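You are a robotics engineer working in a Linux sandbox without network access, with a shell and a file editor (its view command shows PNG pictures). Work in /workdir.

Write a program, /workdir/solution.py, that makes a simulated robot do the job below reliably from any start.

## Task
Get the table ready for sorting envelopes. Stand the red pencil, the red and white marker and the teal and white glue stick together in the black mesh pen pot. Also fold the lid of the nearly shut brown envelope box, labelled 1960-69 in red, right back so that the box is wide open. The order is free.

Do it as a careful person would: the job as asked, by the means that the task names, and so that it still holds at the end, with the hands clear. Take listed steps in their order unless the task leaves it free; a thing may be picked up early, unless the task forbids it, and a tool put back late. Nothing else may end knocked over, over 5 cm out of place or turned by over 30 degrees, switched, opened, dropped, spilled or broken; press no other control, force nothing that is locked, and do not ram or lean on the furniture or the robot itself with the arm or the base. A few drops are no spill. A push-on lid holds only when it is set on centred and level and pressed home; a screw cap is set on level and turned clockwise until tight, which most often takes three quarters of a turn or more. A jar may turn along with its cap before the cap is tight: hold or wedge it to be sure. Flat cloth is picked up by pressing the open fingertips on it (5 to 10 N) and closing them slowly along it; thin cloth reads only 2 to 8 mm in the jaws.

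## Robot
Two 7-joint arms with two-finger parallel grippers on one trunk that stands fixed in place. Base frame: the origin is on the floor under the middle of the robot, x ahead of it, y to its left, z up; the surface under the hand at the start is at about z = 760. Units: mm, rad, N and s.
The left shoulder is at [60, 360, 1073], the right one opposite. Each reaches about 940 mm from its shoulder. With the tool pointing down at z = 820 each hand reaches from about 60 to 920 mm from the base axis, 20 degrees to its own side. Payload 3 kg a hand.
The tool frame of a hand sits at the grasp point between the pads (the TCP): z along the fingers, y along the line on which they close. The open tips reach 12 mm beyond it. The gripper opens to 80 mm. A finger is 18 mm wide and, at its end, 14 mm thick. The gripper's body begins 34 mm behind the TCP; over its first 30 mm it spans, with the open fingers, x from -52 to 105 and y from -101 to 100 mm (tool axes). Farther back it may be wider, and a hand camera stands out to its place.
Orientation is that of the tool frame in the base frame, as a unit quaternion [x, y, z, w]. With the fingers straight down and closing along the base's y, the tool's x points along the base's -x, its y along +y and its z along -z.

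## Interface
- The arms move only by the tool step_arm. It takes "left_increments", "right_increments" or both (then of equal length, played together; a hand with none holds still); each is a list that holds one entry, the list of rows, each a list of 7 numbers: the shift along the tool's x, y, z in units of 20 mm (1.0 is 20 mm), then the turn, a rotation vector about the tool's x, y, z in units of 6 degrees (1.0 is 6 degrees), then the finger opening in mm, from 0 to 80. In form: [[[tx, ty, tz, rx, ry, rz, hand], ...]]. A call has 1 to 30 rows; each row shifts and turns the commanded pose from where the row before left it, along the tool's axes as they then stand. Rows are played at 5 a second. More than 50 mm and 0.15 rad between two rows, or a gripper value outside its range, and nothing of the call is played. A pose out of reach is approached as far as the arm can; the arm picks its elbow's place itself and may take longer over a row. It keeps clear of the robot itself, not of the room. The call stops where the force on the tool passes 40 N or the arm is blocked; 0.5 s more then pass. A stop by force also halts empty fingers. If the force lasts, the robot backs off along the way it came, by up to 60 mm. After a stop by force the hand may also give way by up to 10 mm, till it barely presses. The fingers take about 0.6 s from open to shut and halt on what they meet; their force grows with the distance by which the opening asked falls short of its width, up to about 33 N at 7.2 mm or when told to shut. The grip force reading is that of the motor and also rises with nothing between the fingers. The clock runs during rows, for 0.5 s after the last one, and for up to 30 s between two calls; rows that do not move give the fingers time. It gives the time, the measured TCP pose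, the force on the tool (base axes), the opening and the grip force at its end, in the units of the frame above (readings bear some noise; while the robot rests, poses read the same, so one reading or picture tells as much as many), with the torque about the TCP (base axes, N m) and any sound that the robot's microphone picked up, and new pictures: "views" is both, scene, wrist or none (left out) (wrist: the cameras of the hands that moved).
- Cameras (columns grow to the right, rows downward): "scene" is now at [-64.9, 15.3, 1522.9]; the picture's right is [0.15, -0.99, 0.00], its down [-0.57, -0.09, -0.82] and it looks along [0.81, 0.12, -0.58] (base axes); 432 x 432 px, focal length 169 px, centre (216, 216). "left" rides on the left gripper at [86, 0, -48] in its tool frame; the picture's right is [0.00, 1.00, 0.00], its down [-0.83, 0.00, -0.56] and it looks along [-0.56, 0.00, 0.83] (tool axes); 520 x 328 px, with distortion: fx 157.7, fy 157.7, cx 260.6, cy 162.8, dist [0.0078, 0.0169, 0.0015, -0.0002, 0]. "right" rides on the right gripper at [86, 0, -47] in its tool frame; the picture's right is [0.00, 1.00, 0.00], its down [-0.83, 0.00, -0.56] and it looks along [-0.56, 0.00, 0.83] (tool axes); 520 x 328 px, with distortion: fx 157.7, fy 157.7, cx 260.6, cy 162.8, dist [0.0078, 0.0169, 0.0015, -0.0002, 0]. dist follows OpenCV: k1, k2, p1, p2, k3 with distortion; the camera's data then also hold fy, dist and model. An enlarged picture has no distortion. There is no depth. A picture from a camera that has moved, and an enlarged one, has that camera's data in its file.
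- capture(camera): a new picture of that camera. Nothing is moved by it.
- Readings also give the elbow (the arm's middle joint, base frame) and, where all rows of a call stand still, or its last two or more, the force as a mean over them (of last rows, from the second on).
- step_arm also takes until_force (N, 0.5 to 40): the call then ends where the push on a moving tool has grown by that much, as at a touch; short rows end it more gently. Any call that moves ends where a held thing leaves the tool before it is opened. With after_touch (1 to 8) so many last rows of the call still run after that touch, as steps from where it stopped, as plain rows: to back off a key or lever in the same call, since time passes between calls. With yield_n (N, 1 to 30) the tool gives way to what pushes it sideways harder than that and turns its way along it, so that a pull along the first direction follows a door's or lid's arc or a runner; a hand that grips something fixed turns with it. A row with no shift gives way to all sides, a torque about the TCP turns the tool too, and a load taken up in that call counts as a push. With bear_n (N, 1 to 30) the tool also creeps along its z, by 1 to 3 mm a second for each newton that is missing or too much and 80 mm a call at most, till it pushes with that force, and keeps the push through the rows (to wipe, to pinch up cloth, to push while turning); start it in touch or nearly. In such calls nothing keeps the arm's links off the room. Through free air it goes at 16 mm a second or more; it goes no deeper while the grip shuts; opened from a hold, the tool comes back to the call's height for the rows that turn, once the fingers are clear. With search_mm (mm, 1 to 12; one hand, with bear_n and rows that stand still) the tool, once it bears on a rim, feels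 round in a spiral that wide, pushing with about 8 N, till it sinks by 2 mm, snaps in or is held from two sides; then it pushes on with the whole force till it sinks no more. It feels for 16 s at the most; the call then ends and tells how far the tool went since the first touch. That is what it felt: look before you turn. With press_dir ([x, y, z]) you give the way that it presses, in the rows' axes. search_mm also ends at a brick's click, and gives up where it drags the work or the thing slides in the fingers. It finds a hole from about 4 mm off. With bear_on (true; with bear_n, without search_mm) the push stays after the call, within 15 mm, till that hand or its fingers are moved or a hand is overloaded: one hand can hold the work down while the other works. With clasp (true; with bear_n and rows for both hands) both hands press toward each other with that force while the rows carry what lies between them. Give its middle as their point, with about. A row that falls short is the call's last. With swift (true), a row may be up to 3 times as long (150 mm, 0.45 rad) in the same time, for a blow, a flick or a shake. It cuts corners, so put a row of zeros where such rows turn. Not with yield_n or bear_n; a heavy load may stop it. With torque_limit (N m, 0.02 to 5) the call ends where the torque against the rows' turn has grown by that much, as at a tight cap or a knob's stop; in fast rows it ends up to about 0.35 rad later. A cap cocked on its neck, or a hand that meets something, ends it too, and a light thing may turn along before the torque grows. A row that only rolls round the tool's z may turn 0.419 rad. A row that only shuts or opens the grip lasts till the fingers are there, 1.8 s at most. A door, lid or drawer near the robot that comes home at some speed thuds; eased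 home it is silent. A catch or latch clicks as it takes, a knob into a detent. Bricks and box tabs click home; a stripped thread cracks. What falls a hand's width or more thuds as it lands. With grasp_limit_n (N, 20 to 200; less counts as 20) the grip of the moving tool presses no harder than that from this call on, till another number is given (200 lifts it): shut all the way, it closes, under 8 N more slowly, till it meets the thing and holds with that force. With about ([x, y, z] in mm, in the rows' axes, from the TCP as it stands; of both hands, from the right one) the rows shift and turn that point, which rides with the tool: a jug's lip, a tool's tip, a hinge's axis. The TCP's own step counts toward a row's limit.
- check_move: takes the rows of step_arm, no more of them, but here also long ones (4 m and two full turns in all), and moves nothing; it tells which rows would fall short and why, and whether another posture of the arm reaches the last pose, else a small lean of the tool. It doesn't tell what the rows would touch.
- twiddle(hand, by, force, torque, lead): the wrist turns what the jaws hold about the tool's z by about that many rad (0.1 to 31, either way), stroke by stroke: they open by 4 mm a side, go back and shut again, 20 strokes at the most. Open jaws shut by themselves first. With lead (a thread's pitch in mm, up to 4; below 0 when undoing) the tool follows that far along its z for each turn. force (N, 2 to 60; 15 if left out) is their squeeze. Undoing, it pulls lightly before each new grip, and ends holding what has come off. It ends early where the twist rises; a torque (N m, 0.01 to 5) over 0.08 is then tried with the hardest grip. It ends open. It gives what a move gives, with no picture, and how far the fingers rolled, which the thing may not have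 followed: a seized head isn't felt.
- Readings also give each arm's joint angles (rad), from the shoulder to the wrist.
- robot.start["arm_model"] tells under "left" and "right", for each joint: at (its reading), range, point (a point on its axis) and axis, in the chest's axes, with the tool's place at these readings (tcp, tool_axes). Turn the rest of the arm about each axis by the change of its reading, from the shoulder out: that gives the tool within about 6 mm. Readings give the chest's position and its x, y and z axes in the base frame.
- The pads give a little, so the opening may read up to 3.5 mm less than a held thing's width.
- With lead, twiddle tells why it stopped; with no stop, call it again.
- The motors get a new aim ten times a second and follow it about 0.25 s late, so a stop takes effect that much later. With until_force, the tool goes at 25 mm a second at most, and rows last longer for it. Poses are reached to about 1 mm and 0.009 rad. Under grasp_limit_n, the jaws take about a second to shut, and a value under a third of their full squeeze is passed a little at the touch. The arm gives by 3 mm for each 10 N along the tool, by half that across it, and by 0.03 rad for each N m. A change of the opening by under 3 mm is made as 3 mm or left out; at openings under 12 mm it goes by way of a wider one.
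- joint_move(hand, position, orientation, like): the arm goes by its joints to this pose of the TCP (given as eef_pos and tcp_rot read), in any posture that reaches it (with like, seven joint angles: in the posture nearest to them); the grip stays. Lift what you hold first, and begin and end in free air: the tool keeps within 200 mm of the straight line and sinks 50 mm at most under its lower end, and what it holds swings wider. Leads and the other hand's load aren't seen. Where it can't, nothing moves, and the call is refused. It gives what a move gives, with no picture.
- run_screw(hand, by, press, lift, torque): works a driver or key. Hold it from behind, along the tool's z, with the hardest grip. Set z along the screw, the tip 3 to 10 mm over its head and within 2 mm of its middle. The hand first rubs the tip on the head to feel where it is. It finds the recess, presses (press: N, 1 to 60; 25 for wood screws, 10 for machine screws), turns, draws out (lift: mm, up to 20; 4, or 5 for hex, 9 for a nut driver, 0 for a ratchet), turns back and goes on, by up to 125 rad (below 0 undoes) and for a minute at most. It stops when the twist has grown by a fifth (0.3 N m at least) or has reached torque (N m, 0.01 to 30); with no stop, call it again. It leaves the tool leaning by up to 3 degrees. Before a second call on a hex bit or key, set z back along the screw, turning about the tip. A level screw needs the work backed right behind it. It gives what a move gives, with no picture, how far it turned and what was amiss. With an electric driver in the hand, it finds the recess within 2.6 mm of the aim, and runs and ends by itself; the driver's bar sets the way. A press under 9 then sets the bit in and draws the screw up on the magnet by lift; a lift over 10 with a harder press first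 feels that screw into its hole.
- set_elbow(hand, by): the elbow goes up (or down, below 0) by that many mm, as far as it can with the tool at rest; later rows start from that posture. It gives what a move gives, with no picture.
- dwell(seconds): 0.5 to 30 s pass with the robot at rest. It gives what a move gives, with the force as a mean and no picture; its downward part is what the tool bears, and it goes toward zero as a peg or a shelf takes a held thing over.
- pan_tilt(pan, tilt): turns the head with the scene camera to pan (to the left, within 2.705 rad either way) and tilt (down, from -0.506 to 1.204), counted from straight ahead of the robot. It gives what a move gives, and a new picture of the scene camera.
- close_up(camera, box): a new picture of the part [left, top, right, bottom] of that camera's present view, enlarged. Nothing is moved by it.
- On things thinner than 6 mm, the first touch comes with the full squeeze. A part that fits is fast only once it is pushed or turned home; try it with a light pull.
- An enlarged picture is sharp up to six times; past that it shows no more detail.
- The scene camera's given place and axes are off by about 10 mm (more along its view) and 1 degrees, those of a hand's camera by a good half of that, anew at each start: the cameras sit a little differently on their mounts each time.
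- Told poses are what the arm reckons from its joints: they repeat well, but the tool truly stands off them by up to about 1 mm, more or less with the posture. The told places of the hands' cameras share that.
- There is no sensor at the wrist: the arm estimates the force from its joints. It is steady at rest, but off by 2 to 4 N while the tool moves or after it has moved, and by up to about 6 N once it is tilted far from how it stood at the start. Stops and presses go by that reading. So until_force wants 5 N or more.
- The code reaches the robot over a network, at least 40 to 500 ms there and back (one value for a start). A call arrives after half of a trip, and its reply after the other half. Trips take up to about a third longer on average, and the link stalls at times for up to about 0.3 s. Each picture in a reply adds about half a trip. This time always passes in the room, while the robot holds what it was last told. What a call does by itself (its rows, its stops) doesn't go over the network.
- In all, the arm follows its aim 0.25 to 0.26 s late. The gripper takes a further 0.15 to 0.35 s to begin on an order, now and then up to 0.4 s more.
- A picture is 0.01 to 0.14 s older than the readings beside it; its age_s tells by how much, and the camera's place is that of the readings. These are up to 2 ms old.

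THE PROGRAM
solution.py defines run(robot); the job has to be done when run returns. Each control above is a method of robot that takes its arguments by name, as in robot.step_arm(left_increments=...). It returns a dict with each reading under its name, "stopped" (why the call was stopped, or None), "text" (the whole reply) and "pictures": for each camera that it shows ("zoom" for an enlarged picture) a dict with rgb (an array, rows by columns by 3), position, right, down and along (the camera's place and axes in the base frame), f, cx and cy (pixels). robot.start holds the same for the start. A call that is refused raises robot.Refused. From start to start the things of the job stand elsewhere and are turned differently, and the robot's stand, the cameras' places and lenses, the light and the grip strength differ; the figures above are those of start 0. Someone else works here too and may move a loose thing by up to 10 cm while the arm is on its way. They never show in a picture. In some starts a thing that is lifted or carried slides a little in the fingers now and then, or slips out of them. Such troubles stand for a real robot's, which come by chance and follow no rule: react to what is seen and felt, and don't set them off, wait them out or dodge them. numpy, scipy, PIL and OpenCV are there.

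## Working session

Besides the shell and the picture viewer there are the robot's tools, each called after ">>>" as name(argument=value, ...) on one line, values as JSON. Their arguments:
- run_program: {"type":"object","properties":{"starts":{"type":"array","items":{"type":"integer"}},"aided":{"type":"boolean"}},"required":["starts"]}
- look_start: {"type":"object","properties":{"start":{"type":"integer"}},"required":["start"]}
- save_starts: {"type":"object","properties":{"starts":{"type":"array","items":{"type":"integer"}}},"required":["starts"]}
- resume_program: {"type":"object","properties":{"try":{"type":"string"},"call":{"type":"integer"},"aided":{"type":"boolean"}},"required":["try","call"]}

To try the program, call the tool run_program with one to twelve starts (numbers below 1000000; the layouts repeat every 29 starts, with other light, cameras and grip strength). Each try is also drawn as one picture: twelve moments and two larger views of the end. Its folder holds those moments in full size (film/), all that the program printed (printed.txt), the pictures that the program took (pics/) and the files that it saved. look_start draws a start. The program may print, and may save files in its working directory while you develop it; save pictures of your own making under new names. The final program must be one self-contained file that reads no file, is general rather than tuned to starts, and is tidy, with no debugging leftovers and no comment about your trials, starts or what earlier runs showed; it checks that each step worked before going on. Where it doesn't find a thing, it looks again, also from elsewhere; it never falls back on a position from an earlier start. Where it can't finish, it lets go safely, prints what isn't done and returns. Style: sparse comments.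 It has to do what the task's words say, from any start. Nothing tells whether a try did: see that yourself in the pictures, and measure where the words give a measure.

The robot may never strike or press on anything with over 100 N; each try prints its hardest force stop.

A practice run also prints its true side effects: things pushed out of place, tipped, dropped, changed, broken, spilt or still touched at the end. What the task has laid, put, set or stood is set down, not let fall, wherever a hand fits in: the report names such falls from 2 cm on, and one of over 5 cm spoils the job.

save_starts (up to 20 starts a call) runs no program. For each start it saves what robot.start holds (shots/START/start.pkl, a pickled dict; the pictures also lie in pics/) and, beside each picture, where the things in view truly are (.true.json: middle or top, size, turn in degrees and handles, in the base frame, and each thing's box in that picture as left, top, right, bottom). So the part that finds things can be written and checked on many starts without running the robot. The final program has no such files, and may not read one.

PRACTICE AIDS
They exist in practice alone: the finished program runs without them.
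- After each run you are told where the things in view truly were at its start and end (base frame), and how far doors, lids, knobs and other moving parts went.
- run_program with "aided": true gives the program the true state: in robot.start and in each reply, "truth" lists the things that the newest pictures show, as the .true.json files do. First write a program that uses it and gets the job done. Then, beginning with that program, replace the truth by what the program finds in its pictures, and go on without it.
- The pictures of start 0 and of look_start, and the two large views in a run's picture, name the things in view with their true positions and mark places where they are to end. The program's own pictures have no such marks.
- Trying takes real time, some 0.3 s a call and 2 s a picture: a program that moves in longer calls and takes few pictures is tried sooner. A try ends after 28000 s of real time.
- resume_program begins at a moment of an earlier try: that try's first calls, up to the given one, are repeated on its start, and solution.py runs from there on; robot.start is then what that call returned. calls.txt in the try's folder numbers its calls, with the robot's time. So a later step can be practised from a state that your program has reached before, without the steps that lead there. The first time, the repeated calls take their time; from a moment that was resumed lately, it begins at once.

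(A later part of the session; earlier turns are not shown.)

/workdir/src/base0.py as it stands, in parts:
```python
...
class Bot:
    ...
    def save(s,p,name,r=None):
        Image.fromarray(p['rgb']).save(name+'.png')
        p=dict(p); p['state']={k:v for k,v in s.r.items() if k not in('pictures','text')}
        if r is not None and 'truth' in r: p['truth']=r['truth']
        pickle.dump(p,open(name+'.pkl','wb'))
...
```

```bash
cd /workdir; sed -n 960,1459p solution.py
```

```text
    def note_rods(self, view, spot, reach):
        """Brings up to date which rods are on the table within reach of the spot."""
        desk = self.desk

        def allowed(points, more):
            return desk.holds(points, more) & (norm((points - spot)[:, :2]) < reach + more)

        for kind in KINDS:
            rod = kind not in desk.inside and find_rod(view, kind, allowed)
            if rod:
                desk.rods[kind], self.last_seen[kind] = rod, rod.middle

    def locate(self, kind):
        """Tells whether the rod was found on the table."""
        self.desk.rods.pop(kind, None)
        for spot in self.places_to_look(kind):
            arm = self.hover(spot, 390, aside=110)
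            self.note_rods(self.cameras.close(arm, around(at_height(spot, TABLE), 210)), spot, 260)
            if kind in self.desk.rods:
                return True
        return False

    def inspect_pot(self):
        """Looks into the pot from straight above: its exact place and what stands in it."""
        desk = self.desk
        for spot in self.places_to_look(POT):
            for _ in range(3):
                arm = self.hover(spot, 400)
                view = self.cameras.close(arm, around(at_height(spot, POT_RIM), 85))
                pot = find_pot(view, spot, (45, 45))
                if pot is not None and norm(pot - spot) < 20:
                    desk.pot = self.last_seen[POT] = pot
                    desk.taken = taken_places(view, pot)
                    tops = {kind: find_in_pot(view, kind, pot) for kind in self.potted}
                    desk.inside = {kind: top for kind, top in tops.items() if top is not None}
                    return
                if pot is None:
                    pot = find_pot(self.cameras.close(arm, around(spot, 230)), spot, (190, 190))
                if pot is None:
                    break
                spot = pot
        raise DeadEnd("the pen pot was not found")

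    # -- grasping

    def rate(self, arm, pos, rot, opening, without=()):
        """How well each pose suits the arm."""
        clear = self.desk.clearance(pos, rot, opening, without)
        room = np.full(len(pos), -1.0)
        if (clear > 5).any():
            room[clear > 5] = arm.postures(pos[clear > 5], rot[clear > 5])[1]
        merit = 2 * np.minimum(room, 0.5) + np.minimum(clear, 25) / 20 - 0.4 * arm.across(pos)
        return np.where(room > 0.15, merit, UNFIT)

    def grasp_options(self, kind, rod):
        """Tuples of the tool's place, azimuth and tilt, the tilt that then stands the rod up if any, and a merit."""
        if rod.standing:
            top = at_height(rod.middle, TABLE + kind.length - 17)
            return [(top, a, tilt, tilt, -2 * abs(tilt)) for a in circle(15) for tilt in np.radians([0, -25, 25])]
        options = []
        for top, down, merit in ((rod.tail, -rod.axis, 0), (rod.head, rod.axis, 1.0 * (kind is GLUE))):
            azimuth = np.arctan2(down[1], down[0])
            for tilt in np.radians([44, 35, 26]):
                pos = at_height(top + kind.inset * down, TABLE + tip_depth(tilt))
                options.append((pos, azimuth, tilt, tilt - np.pi / 2, merit + 1.5 * tilt))
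            for tilt in np.radians([26, 0, -15]):
                for share in (0.12, 0.3, 0.5, 0.7, 0.88):
                    pos = at_height(top + share * kind.length * down, TABLE + tip_depth(tilt))
                    options.append((pos, azimuth, tilt, None, -abs(share - 0.5) - abs(tilt)))
        return options

    def room_at_pot(self, arm, kind, tilt):
        """The room that the arm has with the rod in the pot and over it, on the three best sides that are free."""
        down = -slanted(0, tilt)[2]
        pos, rot, merit = self.entries(kind, Rod(-kind.inset * down, (kind.length - kind.inset) * down), np.zeros(3))
        room = np.minimum(arm.postures(pos, rot)[1], arm.postures(pos + 120 * Z, rot)[1])
        return np.sort(np.clip(room, 0, 0.5) * (merit > UNFIT))[-3:]

    def plan_grasp(self, kind, before=None):
        """A grasp from which the rod can go into the pot, or else one to bring it to a better place, or None."""
        pos, azimuth, tilt, upright, merit = zip(*self.grasp_options(kind, self.desk.rods[kind]))
        pos, rot, merit = np.array(pos), slanted(azimuth, tilt), np.array(merit)
        for tried in self.tried:
            merit -= 4 * ((norm(pos - tried.pos) < 8) & (norm(rotvec(tried.rot.T @ rot)) < 0.3))
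        best = (-10, None)
        for arm in self.arms:
            at_pot = {t: self.room_at_pot(arm, kind, t) for t in set(upright) - {None}}
            at_pot = np.array([at_pot.get(t, np.zeros(3)) for t in upright])
            direct = at_pot.max(1) > 0.3
            scores = merit + self.rate(arm, pos, rot, self.opening_for(kind), [kind])
            scores += direct * (10 + at_pot.sum(1) - 0.4 * arm.across(self.desk.pot))
            if before and before.arm is arm:
                scores += 0.5 - 0.3 * norm(rotvec(before.rot.T @ rot))
            i = scores.argmax()
            if scores[i] > best[0]:
                best = (scores[i], Grasp(arm, pos[i], rot[i], direct[i]))
        return best[1]

    def opening_for(self, kind):
        return 2 * kind.radius + (40 if self.desk.rods[kind].standing else 22)

    def look_again(self, arm, kind):
        """Looks for the rod near its place and tells by how much that has changed."""
        before = self.desk.rods.pop(kind)
        for reach in (30, 140):
            view = self.cameras.close(arm, around([before.head, before.tail], reach + 12))
            rod = find_rod(view, kind, lambda p, more: norm((p - before.middle)[:, :2]) < reach + more, before.axis)
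            if rod:
                self.desk.rods[kind], self.last_seen[kind] = rod, rod.middle
                return rod.apart(before)
        raise Trouble(f"the {kind.name} is not where it was")

    def pick(self, kind):
        """Grasps the rod, planning anew whenever it turns out to lie elsewhere; None if the hand has no room."""
        grasp = None
        for _ in range(5):
            grasp = self.plan_grasp(kind, grasp)
            if grasp is None:
                return None
            self.tried.append(grasp)
            arm = grasp.arm
            self.make_way(arm)
            arm.grip(self.opening_for(kind))
            above = grasp.pos + 90 * Z
            if norm(arm.pos - above) < 12 and norm(rotvec(arm.rot.T @ grasp.rot)) < 0.1:
                arm.move([(above, grasp.rot)])
            else:
                arm.travel(above, grasp.rot)
            if self.look_again(arm, kind) > 3:
                self.tried.pop()
            elif self.close_on(kind, grasp):
                return grasp
            else:
                arm.rise(above[2])
        raise Trouble(f"the {kind.name} could not be grasped")

    def close_on(self, kind, grasp):
        """Lowers the open fingers round the rod, looking on the way, and shuts them if it is still there."""
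        arm, opening = grasp.arm, grasp.arm.opening
        for height in (38, 3):
            if arm.feel(grasp.pos + height * Z, grasp.rot, 7) or self.look_again(arm, kind) > 6:
                return False
        if kind is PENCIL:
            arm.feel(grasp.pos, grasp.rot, mm=1.2)
        elif not self.desk.rods[kind].standing:
            arm.feel(grasp.pos + 1.5 * Z, grasp.rot, mm=1.2)
        arm.grip(0)
        if not 2 * kind.radius - 4.5 < arm.gap < 2 * kind.radius + 4:
            arm.grip(opening)
            return False
        arm.kind, arm.held = kind, self.desk.rods.pop(kind).seen_from(arm.pos, arm.rot)
        arm.held.head[1] = arm.held.tail[1] = 0
        return True

    def pushes(self, kind):
        """Spots on the rod, ways and lengths to push it by; first those that leave the most room for a grasp."""
        desk, rod, pushes = self.desk, self.desk.rods[kind], []
        along = np.linspace(-0.5, 0.5, 11) * kind.length
        before = desk.room(np.linspace(rod.head, rod.tail, 11), [kind])
        for side, spot, length in product((1, -1), along[1:-1:2], (30, 55, 80)):
            way, pivot = side * np.cross(Z, rod.axis), spot - np.copysign(np.hypot(spot, kind.length / 2), spot)
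            turned = unit(rod.axis + length * way / (spot - pivot))
            line = rod.middle + pivot * rod.axis + np.outer(along - pivot, turned)
            room, ahead = desk.room(line, [kind]), (along - pivot) / (spot - pivot) > 0.2
            if (room > np.minimum(before, 30))[ahead].all():
                pos, azimuth, tilt, _, _ = zip(*self.grasp_options(kind, Rod(line[0], line[-1])))
                clear = desk.clearance(np.array(pos), slanted(azimuth, tilt), self.opening_for(kind), [kind])
                merit = min(clear.max(), 30) + np.minimum(clear, 30).mean() + 0.1 * np.minimum(room, 120).mean()
                pushes.append((merit, rod.middle + spot * rod.axis, way, length))
        return [push[1:] for push in sorted(pushes, key=lambda push: -push[0])]

    def push_clear(self, kind):
        """Pushes a rod that the hand has no room to grasp towards the open table, with one of the open fingers."""
        desk = self.desk
        options = product(circle(10), np.radians([0, -20, 25, 42]), (1, -1), (0, 4, 10))
        azimuth, tilt, side, back = np.array(list(options)).T
        rot = slanted(azimuth, tilt)
        finger = rot[:, :, 1] * 47 * side[:, None] + rot[:, :, 2] * 12
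        for spot, way, length in [] if desk.rods[kind].standing else self.pushes(kind):
            start = at_height(spot - np.outer(kind.radius + 14 + back, way) - finger, TABLE + tip_depth(tilt) + 1.5)
            end = start + np.outer(length + 5 + back, way)
            clear = np.min([desk.clearance(pos, rot, 80, [kind]) for pos in np.linspace(start, end, 5)], 0)
            able = np.flatnonzero(np.minimum(clear, desk.clearance(start, rot, 80)) > 4)
            merit = np.minimum(clear, 20) / 20 + back / 25 - 2.5 * np.abs(tilt)
            for i in able[np.argsort(-merit[able])][:40]:
                rooms = [arm.postures(np.array([start[i], end[i]]), rot[[i, i]])[1].min() for arm in self.arms]
                if max(rooms) > 0.25:
                    return self.push(self.arms[np.argmax(rooms)], start[i], end[i], rot[i])
        raise DeadEnd(f"the hand has no room at the {kind.name}")

    def push(self, arm, start, end, rot):
        self.make_way(arm)
        arm.grip(80)
        arm.travel(start + 45 * Z, rot)
        if not arm.settle(start, rot, 3):
            arm.feel(end, rot, 8)
            arm.move([(arm.pos + 6 * unit(start - end), rot)])
        arm.rise()

    # -- carrying

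    def check_grip(self, arm):
        kind = arm.kind
        if arm.gap < 0.7 * kind.radius:
            arm.kind = arm.held = None
            self.last_seen[kind] = arm.pos
            raise Trouble(f"the {kind.name} slipped out of the fingers")

    def check_hold(self, arm):
        """Looks how the rod sits in the fingers now, and tells by how much that has changed."""
        self.check_grip(arm)
        before, rod = arm.held, arm.held.moved(arm.pos, arm.rot)
        view = self.cameras.close(arm, np.vstack([around([rod.head, rod.tail], 35), arm.pos]))
        arm.held = find_held(view, arm.kind, before, arm.pos, arm.rot)
        return arm.held.apart(before)

    def open_place(self, centre, radii, start, goal):
        """A place round the centre with much room, and not far off the way from the start to the goal."""
        places = centre + np.multiply.outer(radii, heading(circle(20))).reshape(-1, 3)
        detour = norm((places - start)[:, :2]) + norm((places - goal)[:, :2])
        return places[np.argmax(np.minimum(self.desk.room(places), 140) - 0.3 * detour)]

    def low_way(self, arm, stops):
        """A way through stops of (x, y, azimuth, tilt) for the rod's middle, as low as the things under it allow."""
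        held, radius = arm.held, arm.kind.radius
        stops = np.array([[*(arm.pos + arm.rot @ held.middle)[:2], *bearing(arm.rot)], *stops])
        effort = np.cumsum(np.append(0, norm(np.diff(stops, axis=0) / [25, 25, 0.12, 0.12])))
        done = np.linspace(0, effort[-1], 3 * int(effort[-1] + 1) + 1)
        x, y, azimuth, tilt = (np.interp(done, effort, column) for column in stops.T)
        rot = slanted(azimuth, tilt)
        pos = at_height(np.column_stack([x, y, x]) - rot @ held.middle, 0)
        aside = radius * np.cross(Y, held.axis)
        rod = placed(np.vstack([np.linspace(held.head, held.tail, 15) + s * aside for s in (-1, 1)]), pos, rot)
        hand = placed(hand_outline(arm.gap), pos, rot)
        margin = np.minimum(done / 2, 1)[:, None]
        z = np.maximum((self.desk.ground(rod, 22 * margin) + 20 - rod[..., 2]).max(1),
                       (self.desk.ground(hand, 10 * margin) + 12 - hand[..., 2]).max(1))
        return list(zip(at_height(pos, ndimage.maximum_filter1d(z, 5)), rot))[::3]

    def carry(self, arm, pos, rot, merit):
        """Takes the held rod to an open place near the best of the poses, and tells which that is."""
        azimuth, (to_azimuth, to_tilt) = bearing(arm.rot)[0], np.tile(bearing(rot), 2)
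        turns = (to_azimuth - azimuth) % (2 * np.pi) - np.repeat([0, 2 * np.pi], len(pos))
        pos, rot = np.tile(pos, (2, 1)), np.tile(rot, (2, 1, 1))
        q, least = np.tile(arm.joints, (len(pos), 1)), 0.5
        for share in np.linspace(0, 1, 7):
            q, room = arm.chain.inverse(at_height(arm.pos + share * (pos - arm.pos), TABLE + 130),
                                        slanted(azimuth + share * turns, share ** 2 * to_tilt), q, 12)
            least = np.minimum(least, room + 0.2)
        for up in (120, 0):
            q, room = arm.chain.inverse(pos + up * Z, rot, q, 25)
            least = np.minimum(least, room)
        scores = np.tile(merit, 2) + least - 0.06 * np.abs(turns) - 9 * (least < 0.15)
        start = arm.pos + arm.rot @ arm.held.middle
        for _ in range(12):
            i = scores.argmax()
            if scores[i] == UNFIT:
                break
            scores[i] = UNFIT
            scores -= 0.4 * (np.abs(turns - turns[i]) < 0.6)
            goal = pos[i] + rot[i] @ arm.held.middle
            near = self.open_place(goal, [0, 120], start, goal)
            away = self.open_place(start, [0, 50, 100], start, near)
            for tilt in (0, to_tilt[i]):
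                way = self.low_way(arm, [(*away[:2], azimuth, 0), (*near[:2], azimuth + turns[i], tilt)])
                if arm.reaches(way[::len(way) // 20 + 1] + [way[-1], (pos[i] + 120 * Z, rot[i]), (pos[i], rot[i])]):
                    arm.move(way, mm=48, rad=0.14)
                    self.check_grip(arm)
                    return i % len(merit)
        raise Trouble(f"the {arm.name} arm cannot carry the {arm.kind.name} there")

    def come_over(self, arm, pos, rot):
        """Goes on to a pose from near by, over whatever stands in between."""
        azimuth, tilt = bearing(rot)
        now = bearing(arm.rot)[0]
        azimuth = now + (azimuth - now + np.pi) % (2 * np.pi) - np.pi
        way = self.low_way(arm, [(*(pos + rot @ arm.held.middle)[:2], azimuth, tilt)])
        arm.move(way + [(pos, rot)], mm=40, rad=0.14)
        self.check_grip(arm)

    def let_go(self, arm, by):
        arm.grip(arm.gap + by)
        arm.kind = arm.held = None
        arm.move([(arm.pos - 32 * arm.rot[:, 2] + 8 * Z, arm.rot)], mm=10)
        arm.rise(TABLE + 240)

    def rest_poses(self, arm, spot):
        """Poses all round in which the held rod stands or lies on the spot, as suits the grip."""
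        foot, upright = hang(arm.held)
        standing = arm.kind is GLUE and ((hand_outline(arm.gap) - foot) @ slanted(0, upright)[2]).min() > 10
        tilt = upright if standing else np.clip(upright - np.copysign(np.pi / 2, upright), -0.26, 0.77)
        rot = slanted(circle(30), tilt)
        rod = arm.held.moved(0, rot[0])
        depth = max(tip_depth(tilt), arm.kind.radius * (not standing) - min(rod.head[2], rod.tail[2]))
        return at_height(spot - rot @ arm.held.middle, TABLE + depth), rot

    def set_down(self, arm):
        """Puts the held rod on an open part of the table, if it can crosswise, where each arm reaches an end."""
        self.check_hold(arm)
        spots = at_height(level_grid(self.desk.box.place([-190, 0, 0]) * X, (70, 200), 20, 0).reshape(-1, 3), TABLE)
        spot = spots[np.argmax(np.minimum(self.desk.room(spots), 150) - 0.15 * np.abs(spots[:, 1]))]
        pos, rot = self.rest_poses(arm, spot)
        i = self.carry(arm, pos, rot, self.rate(arm, pos, rot, arm.gap + 20) + np.abs(rot[:, 0, 1]))
        self.check_hold(arm)
        pos, rot = self.rest_poses(arm, spot)
        self.come_over(arm, pos[i] + 15 * Z, rot[i])
        arm.settle(pos[i] - 4 * Z, rot[i], 9)
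        self.check_grip(arm)
        self.last_seen[arm.kind] = spot
        self.let_go(arm, 20)

    # -- into the pot

    def free_spot(self, kind, blocked):
        """A place in the pot with room all round; a thick rod goes near the wall, to leave room for the next."""
        spots = np.multiply.outer([0, 8, 14, 18, 22, 25], heading(circle(10))).reshape(-1, 3)
        taken = np.vstack([self.desk.taken, *blocked, self.desk.pot + 99 * X]) - self.desk.pot
        room = np.minimum(norm((spots[:, None] - taken)[..., :2]).min(1), POT_INSIDE + 1 - norm(spots)) - kind.radius
        return spots[np.argmax(np.minimum(room, 6.5) + 0.2 * room + (-0.12 if kind is PENCIL else 0.15) * norm(spots))]

    def entries(self, kind, held, spot):
        """Poses all round that bring the rod as near to the pot's floor as the hand can go, and their merits."""
        desk, (foot, upright), azimuth = self.desk, hang(held), circle(15)
        rot = slanted(azimuth, upright)
        if kind is GLUE and not desk.inside:
            # It is no longer than the pot is deep, so it goes in aslant, with the fingers in the middle of the mouth.
            rot = slanted(azimuth, upright - np.radians(7))
            spot = at_height(rot @ foot, 0) - 5 * heading(azimuth)
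        pos = at_height(desk.pot + spot, POT_FLOOR - 6) - rot @ foot
        hand = placed(hand_outline(2 * kind.radius + 5), pos, rot)
        over_rim = np.abs(norm((hand - desk.pot)[..., :2]) - POT_INSIDE - 6) < 7
        under = np.maximum(desk.ground(hand, 2, [POT, *KINDS]), POT_RIM * over_rim)
        short = np.maximum(under + 2 - hand[..., 2], 0).max(1)
        pos = pos + short[:, None] * Z
        clear = desk.clearance(pos + 6 * Z, rot, 2 * kind.radius + 11, [POT])
        return pos, rot, np.where(short < 24, np.minimum(clear, 10) / 8 - np.maximum(short - 6, 0) / 20, UNFIT)

    def insert(self, arm):
        """Stands the held rod on the floor of the pot and lets go."""
        kind, blocked, i = arm.kind, [], None
        for _ in range(4):
            spot = self.free_spot(kind, blocked)
            if i is None:
                i = self.carry(arm, *self.entries(kind, arm.held, spot))
                if self.check_hold(arm) > 6 and kind is GLUE:
                    raise Trouble(f"the {kind.name} has slid in the fingers and needs a new grasp")
            pos, rot = (part[i] for part in self.entries(kind, arm.held, spot)[:2])
            foot = hang(arm.held)[0]
            above = at_height(pos, POT_RIM + 18 - (rot @ foot)[2])
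            self.come_over(arm, above, rot)
            if pot_has_moved(self.cameras.close(arm, around(at_height(self.desk.pot, POT_RIM), 62)), self.desk.pot):
                raise Trouble("the pen pot is not where it was")
            self.potted.add(kind)
            arm.settle(pos, rot, 12)
            self.check_grip(arm)
            foot = arm.pos + arm.rot @ foot
            if foot[2] < POT_FLOOR + 20:
                break
            blocked.append(foot)
            arm.move([(above, rot)], mm=20)
            self.potted.remove(kind)
        else:
            raise Trouble(f"the {kind.name} would not go into the pot")
        if kind is not GLUE and norm(spot) > 5:
            lean = turn(np.cross(Z, spot), np.arctan2(max(POT_INSIDE - 3 - kind.radius - norm(spot), 0), 94))
            to_rim = [(foot + 1.5 * Z + lean @ (arm.pos - foot), lean @ arm.rot)]
            if arm.reaches(to_rim):
                arm.play(arm.rows(to_rim, 4, 0.03))
        self.last_seen[kind] = foot
        self.let_go(arm, 6 if kind is GLUE else 12)

    def stand(self, kind):
        for _ in range(8):
            if self.desk.taken is None:
                self.inspect_pot()
            if kind in self.desk.inside:
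                return
            if not self.locate(kind):
                if kind in self.potted:
                    raise DeadEnd(f"the {kind.name} was not found")
                self.potted.add(kind)  # it may have slipped into the pot
                self.desk.taken = None
                continue
            self.potted.discard(kind)
            grasp = self.pick(kind)
            if grasp is None:
                self.push_clear(kind)
            elif grasp.direct:
                self.insert(grasp.arm)
                self.desk.taken = None
            else:
                self.set_down(grasp.arm)
        raise Trouble(f"the {kind.name} is not in the pot")

    # -- the lid

    def lifter(self, angle, camera_up):
        """The pose in which the slanted fingers of the right hand bear the near corner of the lid's skirt."""
        box, side = self.desk.box, 1 if camera_up else -1
        rot = slanted(box.yaw + side * np.pi / 2, side * np.radians(np.interp(angle, [18, 110], [40, 60])))
        return box.on_lid(-3, SKIRT_OUT, -SKIRT_DEPTH, angle) + rot @ [-9 * side, 0, 7], rot

    def catcher(self, angle):
        """The pose in which the slanted fingers of the left hand bear the outer edge of the lid's top."""
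        box = self.desk.box
        rot = slanted(box.yaw - np.pi / 2, np.pi / 4)
        if angle < 135:
            return box.on_lid(50, LID_WIDTH - 18, 2, angle) - rot @ [9, 0, 12], rot
        return box.on_lid(50, LID_WIDTH, 2, angle) + rot @ [-9, 0, 6], rot

    def fold_lid(self):
        """The right hand lifts the lid over its balance; the left one catches it and eases it down."""
        if self.lid_open:
            return
        self.measure_box(self.desk.box)
        box, left, right = self.desk.box, self.left, self.right
        if box.angle < 165:
            start = min(box.angle, 95) - 1.5
            pos, rot = self.lifter(start, False)
            camera_up = self.desk.clearance(np.array([pos, pos - 30 * rot[:, 2]]), rot[None], 0, [box]).min() < 8
            pos, rot = self.lifter(start, camera_up)
            right.grip(0)
            right.travel(pos - 32 * rot[:, 2] + 25 * Z, rot, SAFE_Z + 70 * (start > 40))
            if right.feel(pos - 28 * rot[:, 2], rot, 8) or right.feel(pos, rot, 8):
                raise Trouble("the fingers did not get under the lid")
            right.move([self.lifter(a, camera_up) for a in np.linspace(start, 88, 24)], mm=12)

            pos, rot = self.catcher(113)
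            aside = turn(Z, box.yaw) @ Y
            left.grip(0)
            left.travel(pos + 90 * aside + 30 * Z, rot)
            left.move([(pos, rot)], mm=20)
            right.move([self.lifter(a, camera_up) for a in np.linspace(88, 106, 10)], mm=6)
            right.move([(right.pos - 90 * aside + 50 * Z, right.rot)], mm=25)
            left.move([self.catcher(a) for a in np.linspace(113, 170.5, 20)], mm=12)
            left.move([(left.pos + 32 * aside, rot)], mm=3)
            left.move([(left.pos + 20 * aside + 100 * Z, rot)], mm=25)
        self.check_lid()
        if not self.lid_open:
            raise Trouble("the lid is not wide open")

    def check_lid(self):
        self.make_way()
        box = self.desk.box
        corners = box.place([[x, y, z] for x in (-60, 400) for y in (-250, 250) for z in (TABLE, HINGE_Z + 100)])
        seen = find_box(self.cameras.head(corners, 560), box)
        box.angle = seen.angle if seen else box.angle
        self.lid_open = box.angle > 165

    # -- all of it

    def recover(self):
        """Puts down what is held, takes the arms away, and has the pot looked at again."""
        for arm in self.arms:
            for step in (self.set_down, self.set_down, self.lower_and_release):
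                with suppress(Trouble):
                    if arm.held:
                        step(arm)
            if arm.pos[2] < SAFE_Z - 5:
                arm.play(arm.rows([(arm.pos - 25 * arm.rot[:, 2], arm.rot)], 15, 0.1))
                arm.rise()
        for arm in self.arms:
            with suppress(Trouble):
                arm.park()
        self.desk.taken = None

    def lower_and_release(self, arm):
        self.last_seen[arm.kind] = arm.pos
        arm.feel(at_height(arm.pos, TABLE), arm.rot, mm=3)
        self.let_go(arm, 20)

    def attempt(self, step, *args, tries=3):
        """Tells whether the step worked within so many tries; a search in vain counts for many."""
        while tries > 0:
            try:
                step(*args)
                return True
            except Exception as why:
                print(why if isinstance(why, Trouble) else repr(why))
                tries -= 7 if isinstance(why, DeadEnd) else 1
                self.recover()
        return False

    def run(self):
        for arm in self.arms:
            self.attempt(self.calibrate, arm)
        for _ in range(2 if self.attempt(self.survey, tries=8) else 0):
            self.attempt(self.stand, GLUE, tries=10)
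            self.attempt(self.fold_lid)
            self.attempt(self.stand, MARKER, tries=10)
            self.attempt(self.stand, PENCIL, tries=10)
        self.attempt(self.make_way)
        missing = [f"the {kind.name} is not in the pen pot" for kind in KINDS if kind not in self.desk.inside]
        missing += [] if self.lid_open else ["the lid is not folded back"]
        print("Not done: " + "; ".join(missing) if missing else "Done.")


def run(robot):
    Job(robot).run()
```

>>> run_program(starts=[100,101,102,103,104,105,106,107,108,109,110,111], aided=false)

```text
start 100: the program ran to its end; ended at 284 s after 164 calls; force stops 0; side effects: none; picture: runs/023_start100/film.png
truly, at the start (base frame, mm): glue stick middle [442.0, 298.0, 808.0], turned 160.0 degrees; pen pot middle [527.0, -59.0, 809.0], turned 175.0 degrees; marker pen middle [440.0, -50.0, 769.0], turned -90.0 degrees; pencil middle [383.0, 35.0, 764.0], turned -86.0 degrees; sixties envelope box lid middle [889.0, 35.0, 907.0], turned to 18.2 degrees (shut 0.0, open 178.0)
truly, at the end (base frame, mm): glue stick middle [543.0, -54.0, 812.0], turned 100.0 degrees; pen pot middle [528.0, -60.0, 809.0], turned 175.0 degrees; marker pen middle [513.0, -58.0, 831.0], turned -169.0 degrees; pencil middle [525.0, -92.0, 849.0], turned 91.0 degrees; sixties envelope box lid middle [890.0, 254.0, 894.0], turned to 180.1 degrees (shut 0.0, open 178.0)
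truly, parts that move: sixties envelope box lid turns from 0 (shut) to 178 (open) degrees: 18.2 at the start, 18.2 to 180.1 on the way, 180.1 at the end
Done.

start 101: the program ran to its end; ended at 563 s after 357 calls; force stops 0; side effects: none; picture: runs/023_start101/film.png
truly, at the start (base frame, mm): glue stick middle [551.0, 115.0, 808.0], turned 102.0 degrees; pen pot middle [348.0, -92.0, 809.0], turned -178.0 degrees; marker pen middle [529.0, -43.0, 769.0], turned -90.0 degrees; pencil middle [358.0, 180.0, 764.0], turned -39.0 degrees; sixties envelope box lid middle [839.0, 35.0, 907.0], turned to 18.2 degrees (shut 0.0, open 178.0)
truly, at the end (base frame, mm): glue stick middle [333.0, -97.0, 812.0], turned 30.0 degrees; pen pot middle [348.0, -92.0, 809.0], turned -178.0 degrees; marker pen middle [366.0, -94.0, 831.0], turned 167.0 degrees; pencil middle [348.0, -60.0, 849.0], turned -82.0 degrees; sixties envelope box lid middle [840.0, 254.0, 894.0], turned to 180.1 degrees (shut 0.0, open 178.0)
truly, parts that move: sixties envelope box lid turns from 0 (shut) to 178 (open) degrees: 18.2 at the start, 18.2 to 180.1 on the way, 180.1 at the end
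the left arm: stopped in row 5 (left hand): the held thing left the tool
the glue stick has slid in the fingers and needs a new grasp
the right arm: stopped in row 4 (right hand): the held thing left the tool
the left arm: stopped in row 7 (left hand): the held thing left the tool
the left arm: stopped in row 8 (left hand): the held thing left the tool
the right arm: stopped in row 4 (right hand): the held thing left the tool
the right arm: stopped in row 6 (right hand): the held thing left the tool
Done.

start 102: the program ran to its end; ended at 290 s after 162 calls; force stops 0; side effects: none; picture: runs/023_start102/film.png
truly, at the start (base frame, mm): glue stick middle [395.0, 358.0, 808.0], turned 3.0 degrees; pen pot middle [576.0, -11.0, 809.0], turned -89.0 degrees; marker pen middle [341.0, -74.0, 769.0], turned 19.0 degrees; pencil middle [388.0, 159.0, 764.0], turned -85.0 degrees; sixties envelope box lid middle [839.0, 35.0, 907.0], turned to 18.2 degrees (shut 0.0, open 178.0)
truly, at the end (base frame, mm): glue stick middle [591.0, -10.0, 812.0], turned -162.0 degrees; pen pot middle [577.0, -12.0, 809.0], turned -90.0 degrees; marker pen middle [561.0, -13.0, 831.0], turned -124.0 degrees; pencil middle [571.0, -42.0, 850.0], turned -101.0 degrees; sixties envelope box lid middle [839.0, 254.0, 894.0], turned to 180.1 degrees (shut 0.0, open 178.0)
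truly, parts that move: sixties envelope box lid turns from 0 (shut) to 178 (open) degrees: 18.2 at the start, 18.2 to 180.1 on the way, 180.1 at the end
Done.

start 103: the program ran to its end; ended at 338 s after 165 calls; force stops 0; side effects: none; picture: runs/023_start103/film.png
truly, at the start (base frame, mm): glue stick middle [584.0, 248.0, 808.0], turned 117.0 degrees; pen pot middle [349.0, -34.0, 809.0], turned 100.0 degrees; marker pen middle [455.0, -7.0, 769.0], turned 97.0 degrees; pencil middle [466.0, 162.0, 764.0], turned -35.0 degrees; sixties envelope box lid middle [839.0, 35.0, 907.0], turned to 18.2 degrees (shut 0.0, open 178.0); first-day cover stack middle [652.0, 372.0, 820.0], turned -91.0 degrees; first-day cover stack middle [665.0, 372.0, 820.0], turned -91.0 degrees; first-day cover stack middle [679.0, 372.0, 820.0], turned -91.0 degrees; first-day cover stack middle [692.0, 372.0, 820.0], turned -91.0 degrees; first-day cover stack middle [705.0, 371.0, 820.0], turned -91.0 degrees; first-day cover stack middle [720.0, 371.0, 820.0], turned -91.0 degrees
truly, at the end (base frame, mm): glue stick middle [366.0, -34.0, 812.0], turned 117.0 degrees; pen pot middle [350.0, -35.0, 809.0], turned 99.0 degrees; marker pen middle [334.0, -27.0, 831.0], turned 169.0 degrees; pencil middle [344.0, -65.0, 849.0], turned 82.0 degrees; sixties envelope box lid middle [840.0, 254.0, 894.0], turned to 180.1 degrees (shut 0.0, open 178.0)
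truly, parts that move: sixties envelope box lid turns from 0 (shut) to 178 (open) degrees: 18.2 at the start, 18.2 to 180.1 on the way, 180.1 at the end
Done.

start 104: the program ran to its end; ended at 409 s after 215 calls; force stops 0; side effects: none; picture: runs/023_start104/film.png
truly, at the start (base frame, mm): glue stick middle [493.0, 81.0, 808.0], turned 51.0 degrees; pen pot middle [493.0, -237.0, 809.0], turned -83.0 degrees; marker pen middle [430.0, -28.0, 769.0], turned 128.0 degrees; pencil middle [574.0, -56.0, 764.0], turned 127.0 degrees; sixties envelope box lid middle [889.0, 35.0, 907.0], turned to 18.2 degrees (shut 0.0, open 178.0); first-day cover stack middle [702.0, 372.0, 820.0], turned -91.0 degrees; first-day cover stack middle [715.0, 372.0, 820.0], turned -91.0 degrees; first-day cover stack middle [729.0, 372.0, 820.0], turned -91.0 degrees; first-day cover stack middle [742.0, 371.0, 820.0], turned -91.0 degrees; first-day cover stack middle [755.0, 371.0, 820.0], turned -91.0 degrees; first-day cover stack middle [770.0, 371.0, 820.0], turned -91.0 degrees; first-day cover stack middle [784.0, 371.0, 820.0], turned -91.0 degrees; first-day cover stack middle [795.0, 371.0, 820.0], turned -91.0 degrees; first-day cover stack middle [807.0, 371.0, 820.0], turned -91.0 degrees
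truly, at the end (base frame, mm): glue stick middle [478.0, -237.0, 812.0], turned -39.0 degrees; pen pot middle [493.0, -237.0, 809.0], turned -83.0 degrees; marker pen middle [513.0, -237.0, 831.0], turned 140.0 degrees; pencil middle [500.0, -207.0, 849.0], turned 82.0 degrees; sixties envelope box lid middle [890.0, 254.0, 894.0], turned to 180.1 degrees (shut 0.0, open 178.0)
truly, parts that move: sixties envelope box lid turns from 0 (shut) to 178 (open) degrees: 18.2 at the start, 18.2 to 180.1 on the way, 180.1 at the end
the glue stick has slid in the fingers and needs a new grasp
the right arm: stopped in row 11 (right hand): the held thing left the tool
Done.

start 105: the program ran to its end; ended at 275 s after 162 calls; force stops 0; side effects: none; picture: runs/023_start105/film.png
truly, at the start (base frame, mm): glue stick middle [355.0, 257.0, 808.0], turned 166.0 degrees; pen pot middle [518.0, -436.0, 809.0], turned -162.0 degrees; marker pen middle [472.0, -154.0, 769.0], turned 13.0 degrees; pencil middle [557.0, 111.0, 764.0], turned -46.0 degrees; sixties envelope box lid middle [889.0, -15.0, 907.0], turned to 18.2 degrees (shut 0.0, open 178.0); first-day cover stack middle [745.0, -188.0, 820.0], turned -88.0 degrees; first-day cover stack middle [756.0, -188.0, 820.0], turned -88.0 degrees; first-day cover stack middle [770.0, -187.0, 820.0], turned -88.0 degrees; first-day cover stack middle [786.0, -187.0, 820.0], turned -88.0 degrees
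truly, at the end (base frame, mm): glue stick middle [503.0, -433.0, 812.0], turned 151.0 degrees; pen pot middle [518.0, -437.0, 809.0], turned -161.0 degrees; marker pen middle [537.0, -437.0, 831.0], turned 124.0 degrees; pencil middle [518.0, -468.0, 849.0], turned 91.0 degrees; sixties envelope box lid middle [890.0, 204.0, 894.0], turned to 180.1 degrees (shut 0.0, open 178.0)
truly, parts that move: sixties envelope box lid turns from 0 (shut) to 178 (open) degrees: 18.2 at the start, 18.2 to 180.1 on the way, 180.1 at the end; seventies envelope box lid turns from 0 (shut) to 178 (open) degrees: 212 at the start, 212 to 212 on the way, 212 at the end
Done.

start 106: the program ran to its end; ended at 301 s after 162 calls; force stops 0; side effects: none; picture: runs/023_start106/film.png
truly, at the start (base frame, mm): glue stick middle [255.0, -35.0, 808.0], turned 177.0 degrees; pen pot middle [358.0, -325.0, 809.0], turned -73.0 degrees; marker pen middle [535.0, -135.0, 769.0], turned -178.0 degrees; pencil middle [490.0, 5.0, 764.0], turned -19.0 degrees; sixties envelope box lid middle [789.0, -15.0, 907.0], turned to 18.2 degrees (shut 0.0, open 178.0)
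truly, at the end (base frame, mm): glue stick middle [364.0, -338.0, 812.0], turned 86.0 degrees; pen pot middle [358.0, -325.0, 809.0], turned -73.0 degrees; marker pen middle [360.0, -306.0, 832.0], turned 15.0 degrees; pencil middle [348.0, -310.0, 835.0], turned -88.0 degrees; sixties envelope box lid middle [790.0, 204.0, 894.0], turned to 180.1 degrees (shut 0.0, open 178.0)
truly, parts that move: sixties envelope box lid turns from 0 (shut) to 178 (open) degrees: 18.2 at the start, 18.2 to 180.1 on the way, 180.1 at the end
Done.

start 107: the program ran to its end; ended at 377 s after 198 calls; force stops 0; side effects: none; picture: runs/023_start107/film.png
truly, at the start (base frame, mm): glue stick middle [344.0, 311.0, 808.0], turned -84.0 degrees; pen pot middle [476.0, -301.0, 809.0], turned 78.0 degrees; marker pen middle [394.0, 18.0, 769.0], turned 72.0 degrees; pencil middle [572.0, -168.0, 764.0], turned 14.0 degrees; sixties envelope box lid middle [839.0, 35.0, 907.0], turned to 18.2 degrees (shut 0.0, open 178.0)
truly, at the end (base frame, mm): glue stick middle [462.0, -301.0, 812.0], turned -158.0 degrees; pen pot middle [476.0, -301.0, 809.0], turned 78.0 degrees; marker pen middle [496.0, -301.0, 831.0], turned 124.0 degrees; pencil middle [484.0, -332.0, 849.0], turned 103.0 degrees; sixties envelope box lid middle [839.0, 253.0, 894.0], turned to 180.1 degrees (shut 0.0, open 178.0)
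truly, parts that move: sixties envelope box lid turns from 0 (shut) to 178 (open) degrees: 18.2 at the start, 18.2 to 180.1 on the way, 180.1 at the end
Done.

start 108: the program ran to its end; ended at 518 s after 260 calls; force stops 0; side effects: none; picture: runs/023_start108/film.png
truly, at the start (base frame, mm): glue stick middle [462.0, 209.0, 808.0], turned -90.0 degrees; pen pot middle [391.0, -230.0, 809.0], turned -5.0 degrees; marker pen middle [361.0, -30.0, 769.0], turned 98.0 degrees; pencil middle [532.0, 52.0, 764.0], turned 46.0 degrees; sixties envelope box lid middle [839.0, 85.0, 907.0], turned to 18.2 degrees (shut 0.0, open 178.0)
truly, at the end (base frame, mm): glue stick middle [407.0, -229.0, 812.0], turned -149.0 degrees; pen pot middle [393.0, -232.0, 809.0], turned -6.0 degrees; marker pen middle [375.0, -231.0, 831.0], turned -176.0 degrees; pencil middle [389.0, -264.0, 849.0], turned -93.0 degrees; sixties envelope box lid middle [840.0, 304.0, 894.0], turned to 180.1 degrees (shut 0.0, open 178.0)
truly, parts that move: sixties envelope box lid turns from 0 (shut) to 178 (open) degrees: 18.2 at the start, 18.2 to 180.1 on the way, 180.1 at the end
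the right arm: stopped in row 5 (right hand): the held thing left the tool
the left arm: stopped in row 4 (left hand): the held thing left the tool
the left arm: stopped in row 4 (left hand): the held thing left the tool
the right arm: stopped in row 12 (right hand): the held thing left the tool
Done.

start 109: the program ran to its end; ended at 425 s after 229 calls; force stops 0; side effects: none; picture: runs/023_start109/film.png
truly, at the start (base frame, mm): glue stick middle [330.0, 142.0, 808.0], turned -175.0 degrees; pen pot middle [402.0, -462.0, 809.0], turned -84.0 degrees; marker pen middle [392.0, -43.0, 769.0], turned -154.0 degrees; pencil middle [570.0, -185.0, 764.0], turned 22.0 degrees; sixties envelope box lid middle [839.0, -15.0, 907.0], turned to 18.2 degrees (shut 0.0, open 178.0); first-day cover stack middle [695.0, -188.0, 820.0], turned -88.0 degrees; first-day cover stack middle [706.0, -188.0, 820.0], turned -88.0 degrees; first-day cover stack middle [721.0, -187.0, 820.0], turned -88.0 degrees
truly, at the end (base frame, mm): glue stick middle [410.0, -433.0, 812.0], turned 122.0 degrees; pen pot middle [404.0, -456.0, 809.0], turned -83.0 degrees; marker pen middle [385.0, -472.0, 832.0], turned 44.0 degrees; pencil middle [432.0, -469.0, 849.0], turned 145.0 degrees; sixties envelope box lid middle [840.0, 204.0, 894.0], turned to 180.1 degrees (shut 0.0, open 178.0)
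truly, parts that move: sixties envelope box lid turns from 0 (shut) to 178 (open) degrees: 18.2 at the start, 18.2 to 180.1 on the way, 180.1 at the end
the right arm: stopped in row 26 (right hand): the held thing left the tool
the right arm: stopped in row 5 (right hand): the held thing left the tool
the right arm: stopped in row 16 (right hand): the held thing left the tool
Done.

start 110: the program ran to its end; ended at 271 s after 161 calls; force stops 0; side effects: none; picture: runs/023_start110/film.png
truly, at the start (base frame, mm): glue stick middle [393.0, 71.0, 808.0], turned -129.0 degrees; pen pot middle [434.0, -189.0, 809.0], turned 0.0 degrees; marker pen middle [527.0, 26.0, 769.0], turned -6.0 degrees; pencil middle [531.0, 160.0, 764.0], turned -176.0 degrees; sixties envelope box lid middle [839.0, 85.0, 907.0], turned to 18.2 degrees (shut 0.0, open 178.0); first-day cover stack middle [695.0, -88.0, 820.0], turned -88.0 degrees; first-day cover stack middle [706.0, -88.0, 820.0], turned -88.0 degrees; first-day cover stack middle [652.0, 422.0, 820.0], turned -91.0 degrees; first-day cover stack middle [720.0, -87.0, 820.0], turned -88.0 degrees; first-day cover stack middle [665.0, 422.0, 820.0], turned -91.0 degrees; first-day cover stack middle [736.0, -87.0, 820.0], turned -88.0 degrees; first-day cover stack middle [679.0, 422.0, 820.0], turned -91.0 degrees
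truly, at the end (base frame, mm): glue stick middle [419.0, -189.0, 812.0], turned -129.0 degrees; pen pot middle [434.0, -189.0, 809.0], turned 0.0 degrees; marker pen middle [458.0, -191.0, 832.0], turned -179.0 degrees; pencil middle [440.0, -158.0, 850.0], turned 82.0 degrees; sixties envelope box lid middle [840.0, 304.0, 894.0], turned to 180.1 degrees (shut 0.0, open 178.0)
truly, parts that move: sixties envelope box lid turns from 0 (shut) to 178 (open) degrees: 18.2 at the start, 18.2 to 180.1 on the way, 180.1 at the end
Done.

start 111: the program ran to its end; ended at 288 s after 158 calls; force stops 0; side effects: none; picture: runs/023_start111/film.png
truly, at the start (base frame, mm): glue stick middle [320.0, 131.0, 808.0], turned -82.0 degrees; pen pot middle [486.0, -209.0, 809.0], turned -92.0 degrees; marker pen middle [321.0, -53.0, 769.0], turned 100.0 degrees; pencil middle [442.0, 241.0, 764.0], turned 171.0 degrees; sixties envelope box lid middle [839.0, 85.0, 907.0], turned to 18.2 degrees (shut 0.0, open 178.0)
truly, at the end (base frame, mm): glue stick middle [469.0, -203.0, 812.0], turned -88.0 degrees; pen pot middle [486.0, -209.0, 809.0], turned -92.0 degrees; marker pen middle [491.0, -227.0, 831.0], turned 109.0 degrees; pencil middle [514.0, -194.0, 849.0], turned 27.0 degrees; sixties envelope box lid middle [840.0, 304.0, 894.0], turned to 180.1 degrees (shut 0.0, open 178.0)
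truly, parts that move: sixties envelope box lid turns from 0 (shut) to 178 (open) degrees: 18.2 at the start, 18.2 to 180.1 on the way, 180.1 at the end
the glue stick slipped out of the fingers
Done.
```

View /workdir/runs/023_start101/film.png

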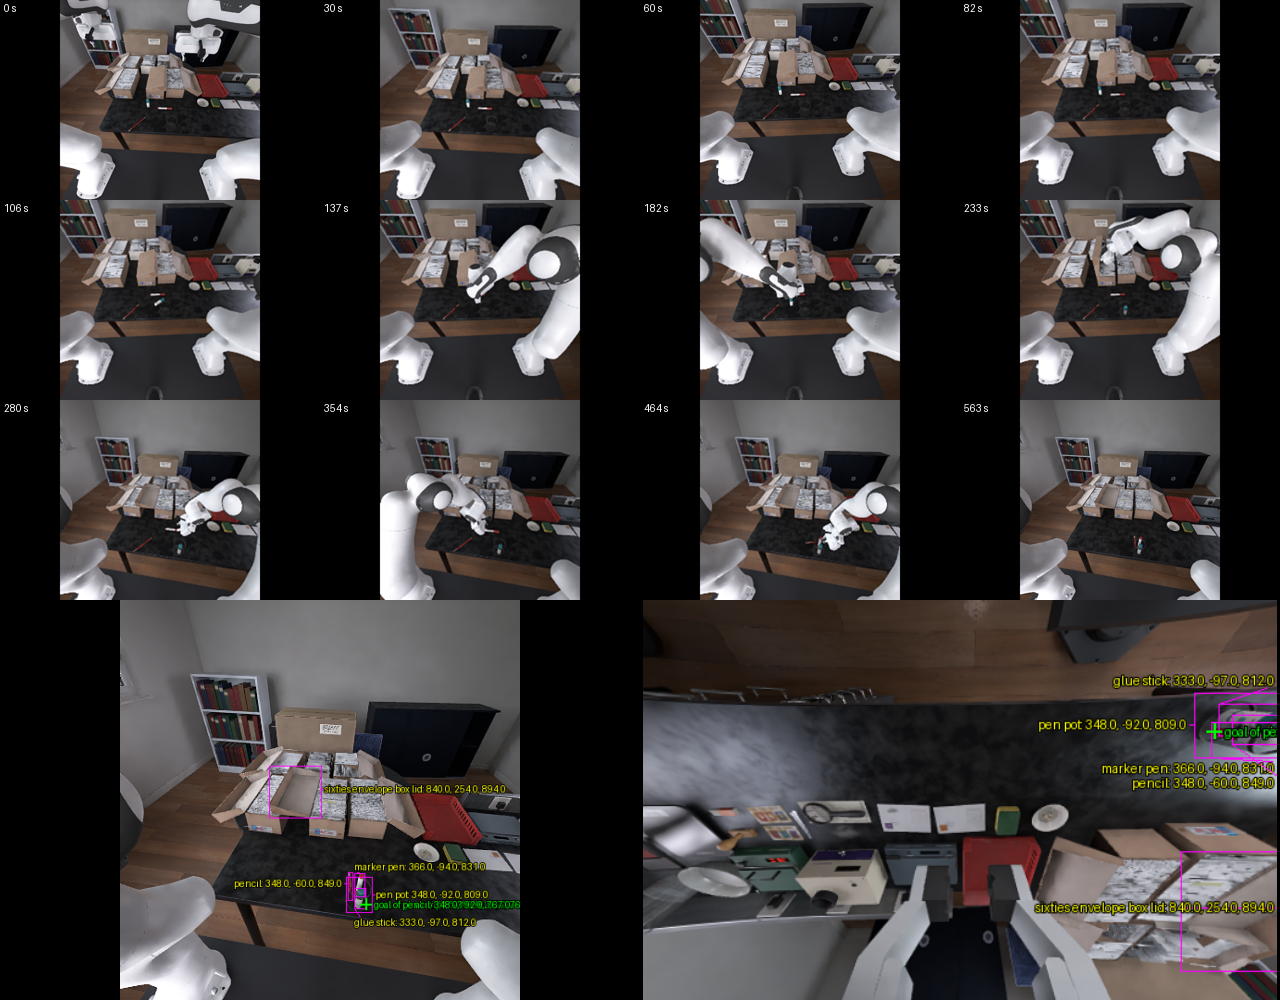

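View /workdir/runs/023_start109/film.png

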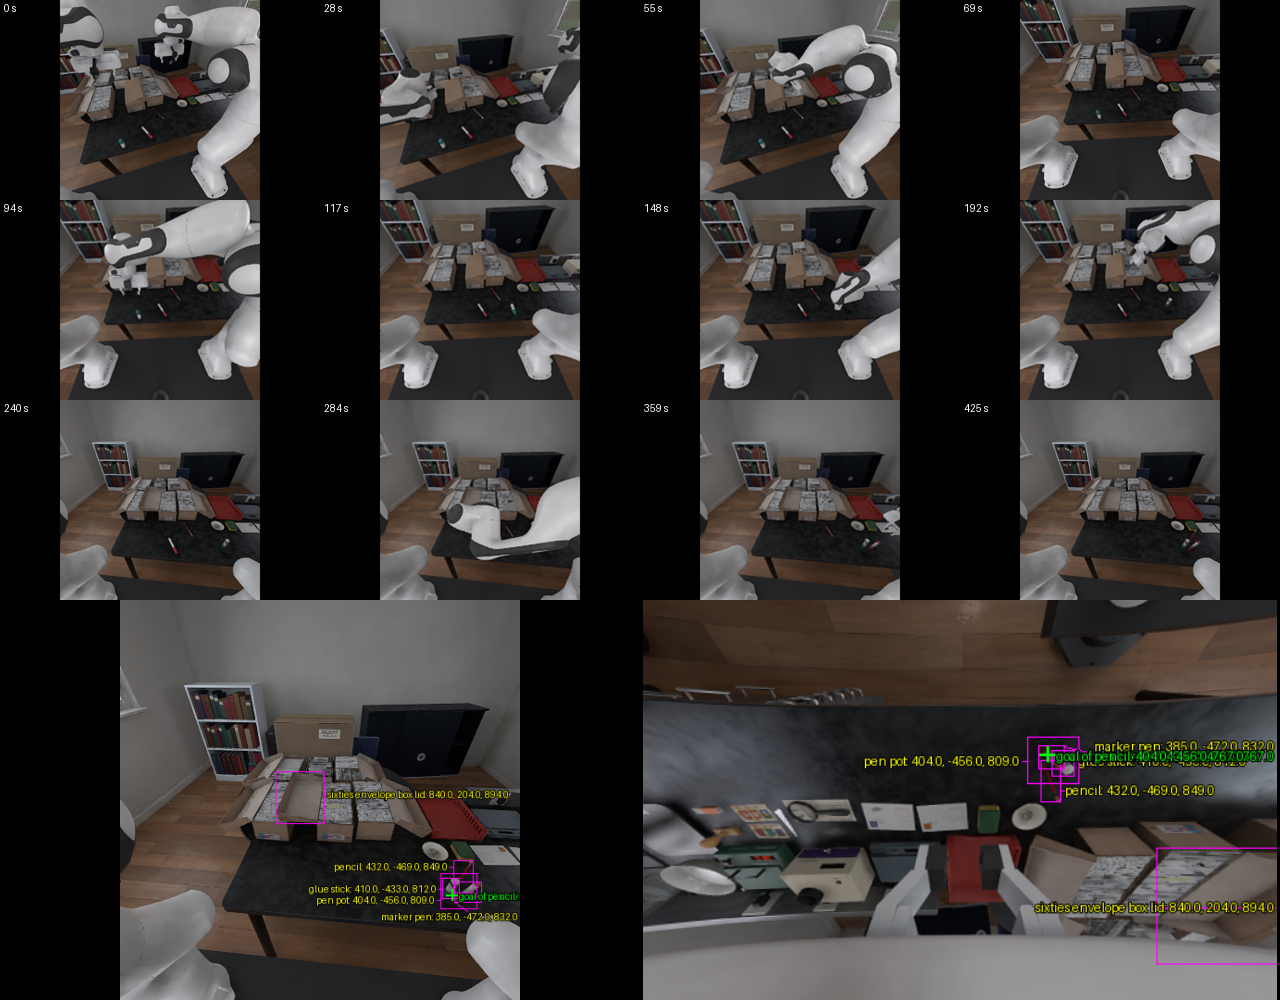

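```bash
cd /workdir; cp solution.py old/final_v2.py; ls runs/023_start101 runs/023_start101/film; cat runs/023_start111/printed.txt; grep -n -i "thud\|fall\|fell" runs/023_start1*/*.txt | head -20
```

```text
runs/023_start101:
calls.txt
film
film.png
pics
printed.txt
solution.py

runs/023_start101/film:
00_0s.png
01_30s.png
02_60s.png
03_82s.png
04_106s.png
05_137s.png
06_182s.png
07_233s.png
08_280s.png
09_354s.png
10_464s.png
11_563s.png
the glue stick slipped out of the fingers
Done.
```

```bash
cd /workdir; cat tools/pm.py; ls runs/023_start101/pics | tail -8; tail -5 runs/023_start101/calls.txt | cut -c1-200
cat > tools/endm.py <<'E'
import sys,glob,os
from PIL import Image, ImageDraw
dirs=sorted(glob.glob(sys.argv[1]))
W,H=400,252
M=Image.new('RGB',(W*3,H*((len(dirs)+2)//3)))
for i,d in enumerate(dirs):
    f=sorted(glob.glob(d+'/pics/*.png'),key=lambda p:int(os.path.basename(p).split('_')[0]))[-1]
    im=Image.open(f).convert('RGB').resize((W,H))
    ImageDraw.Draw(im).text((3,3),os.path.basename(d)+' '+os.path.basename(f),fill=(255,255,0))
    M.paste(im,(W*(i%3),H*(i//3)))
M.save('view/ends.png')
E
python tools/endm.py 'runs/023_start*'
```

```text
# montage of pickled pictures: pm.py cols scale files...
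import sys,pickle,cv2,numpy as np
cols,sc=int(sys.argv[1]),float(sys.argv[2])
ims=[]
for f in sys.argv[3:]:
    if f.endswith('.pkl'):
        d=pickle.load(open(f,'rb')); im=cv2.imdecode(np.frombuffer(d['png'],np.uint8),1)
    else: im=cv2.imread(f)
    im=cv2.resize(im,None,fx=sc,fy=sc,interpolation=cv2.INTER_CUBIC if sc>1 else cv2.INTER_AREA)
    p=f.split('/')
    cv2.putText(im,(p[1][4:] if len(p)>2 else '')+' '+p[-1][:-4],(3,12),0,0.42,(0,255,255),1,cv2.LINE_AA); ims.append(im)
w=max(i.shape[1] for i in ims);h=max(i.shape[0] for i in ims)
W=np.zeros((h*((len(ims)+cols-1)//cols),w*cols,3),np.uint8)
for i,im in enumerate(ims): W[h*(i//cols):h*(i//cols)+im.shape[0],w*(i%cols):w*(i%cols)+im.shape[1]]=im
cv2.imwrite('view/m.png',W)
378_zoom.json
378_zoom.png
383_zoom.json
383_zoom.png
385_zoom.json
385_zoom.png
399_zoom.json
399_zoom.png
353 556.7 s joint_move
354 557.5 s step_arm
355 557.6 s close_up
356 562.4 s joint_move
357 563.1 s step_arm
```

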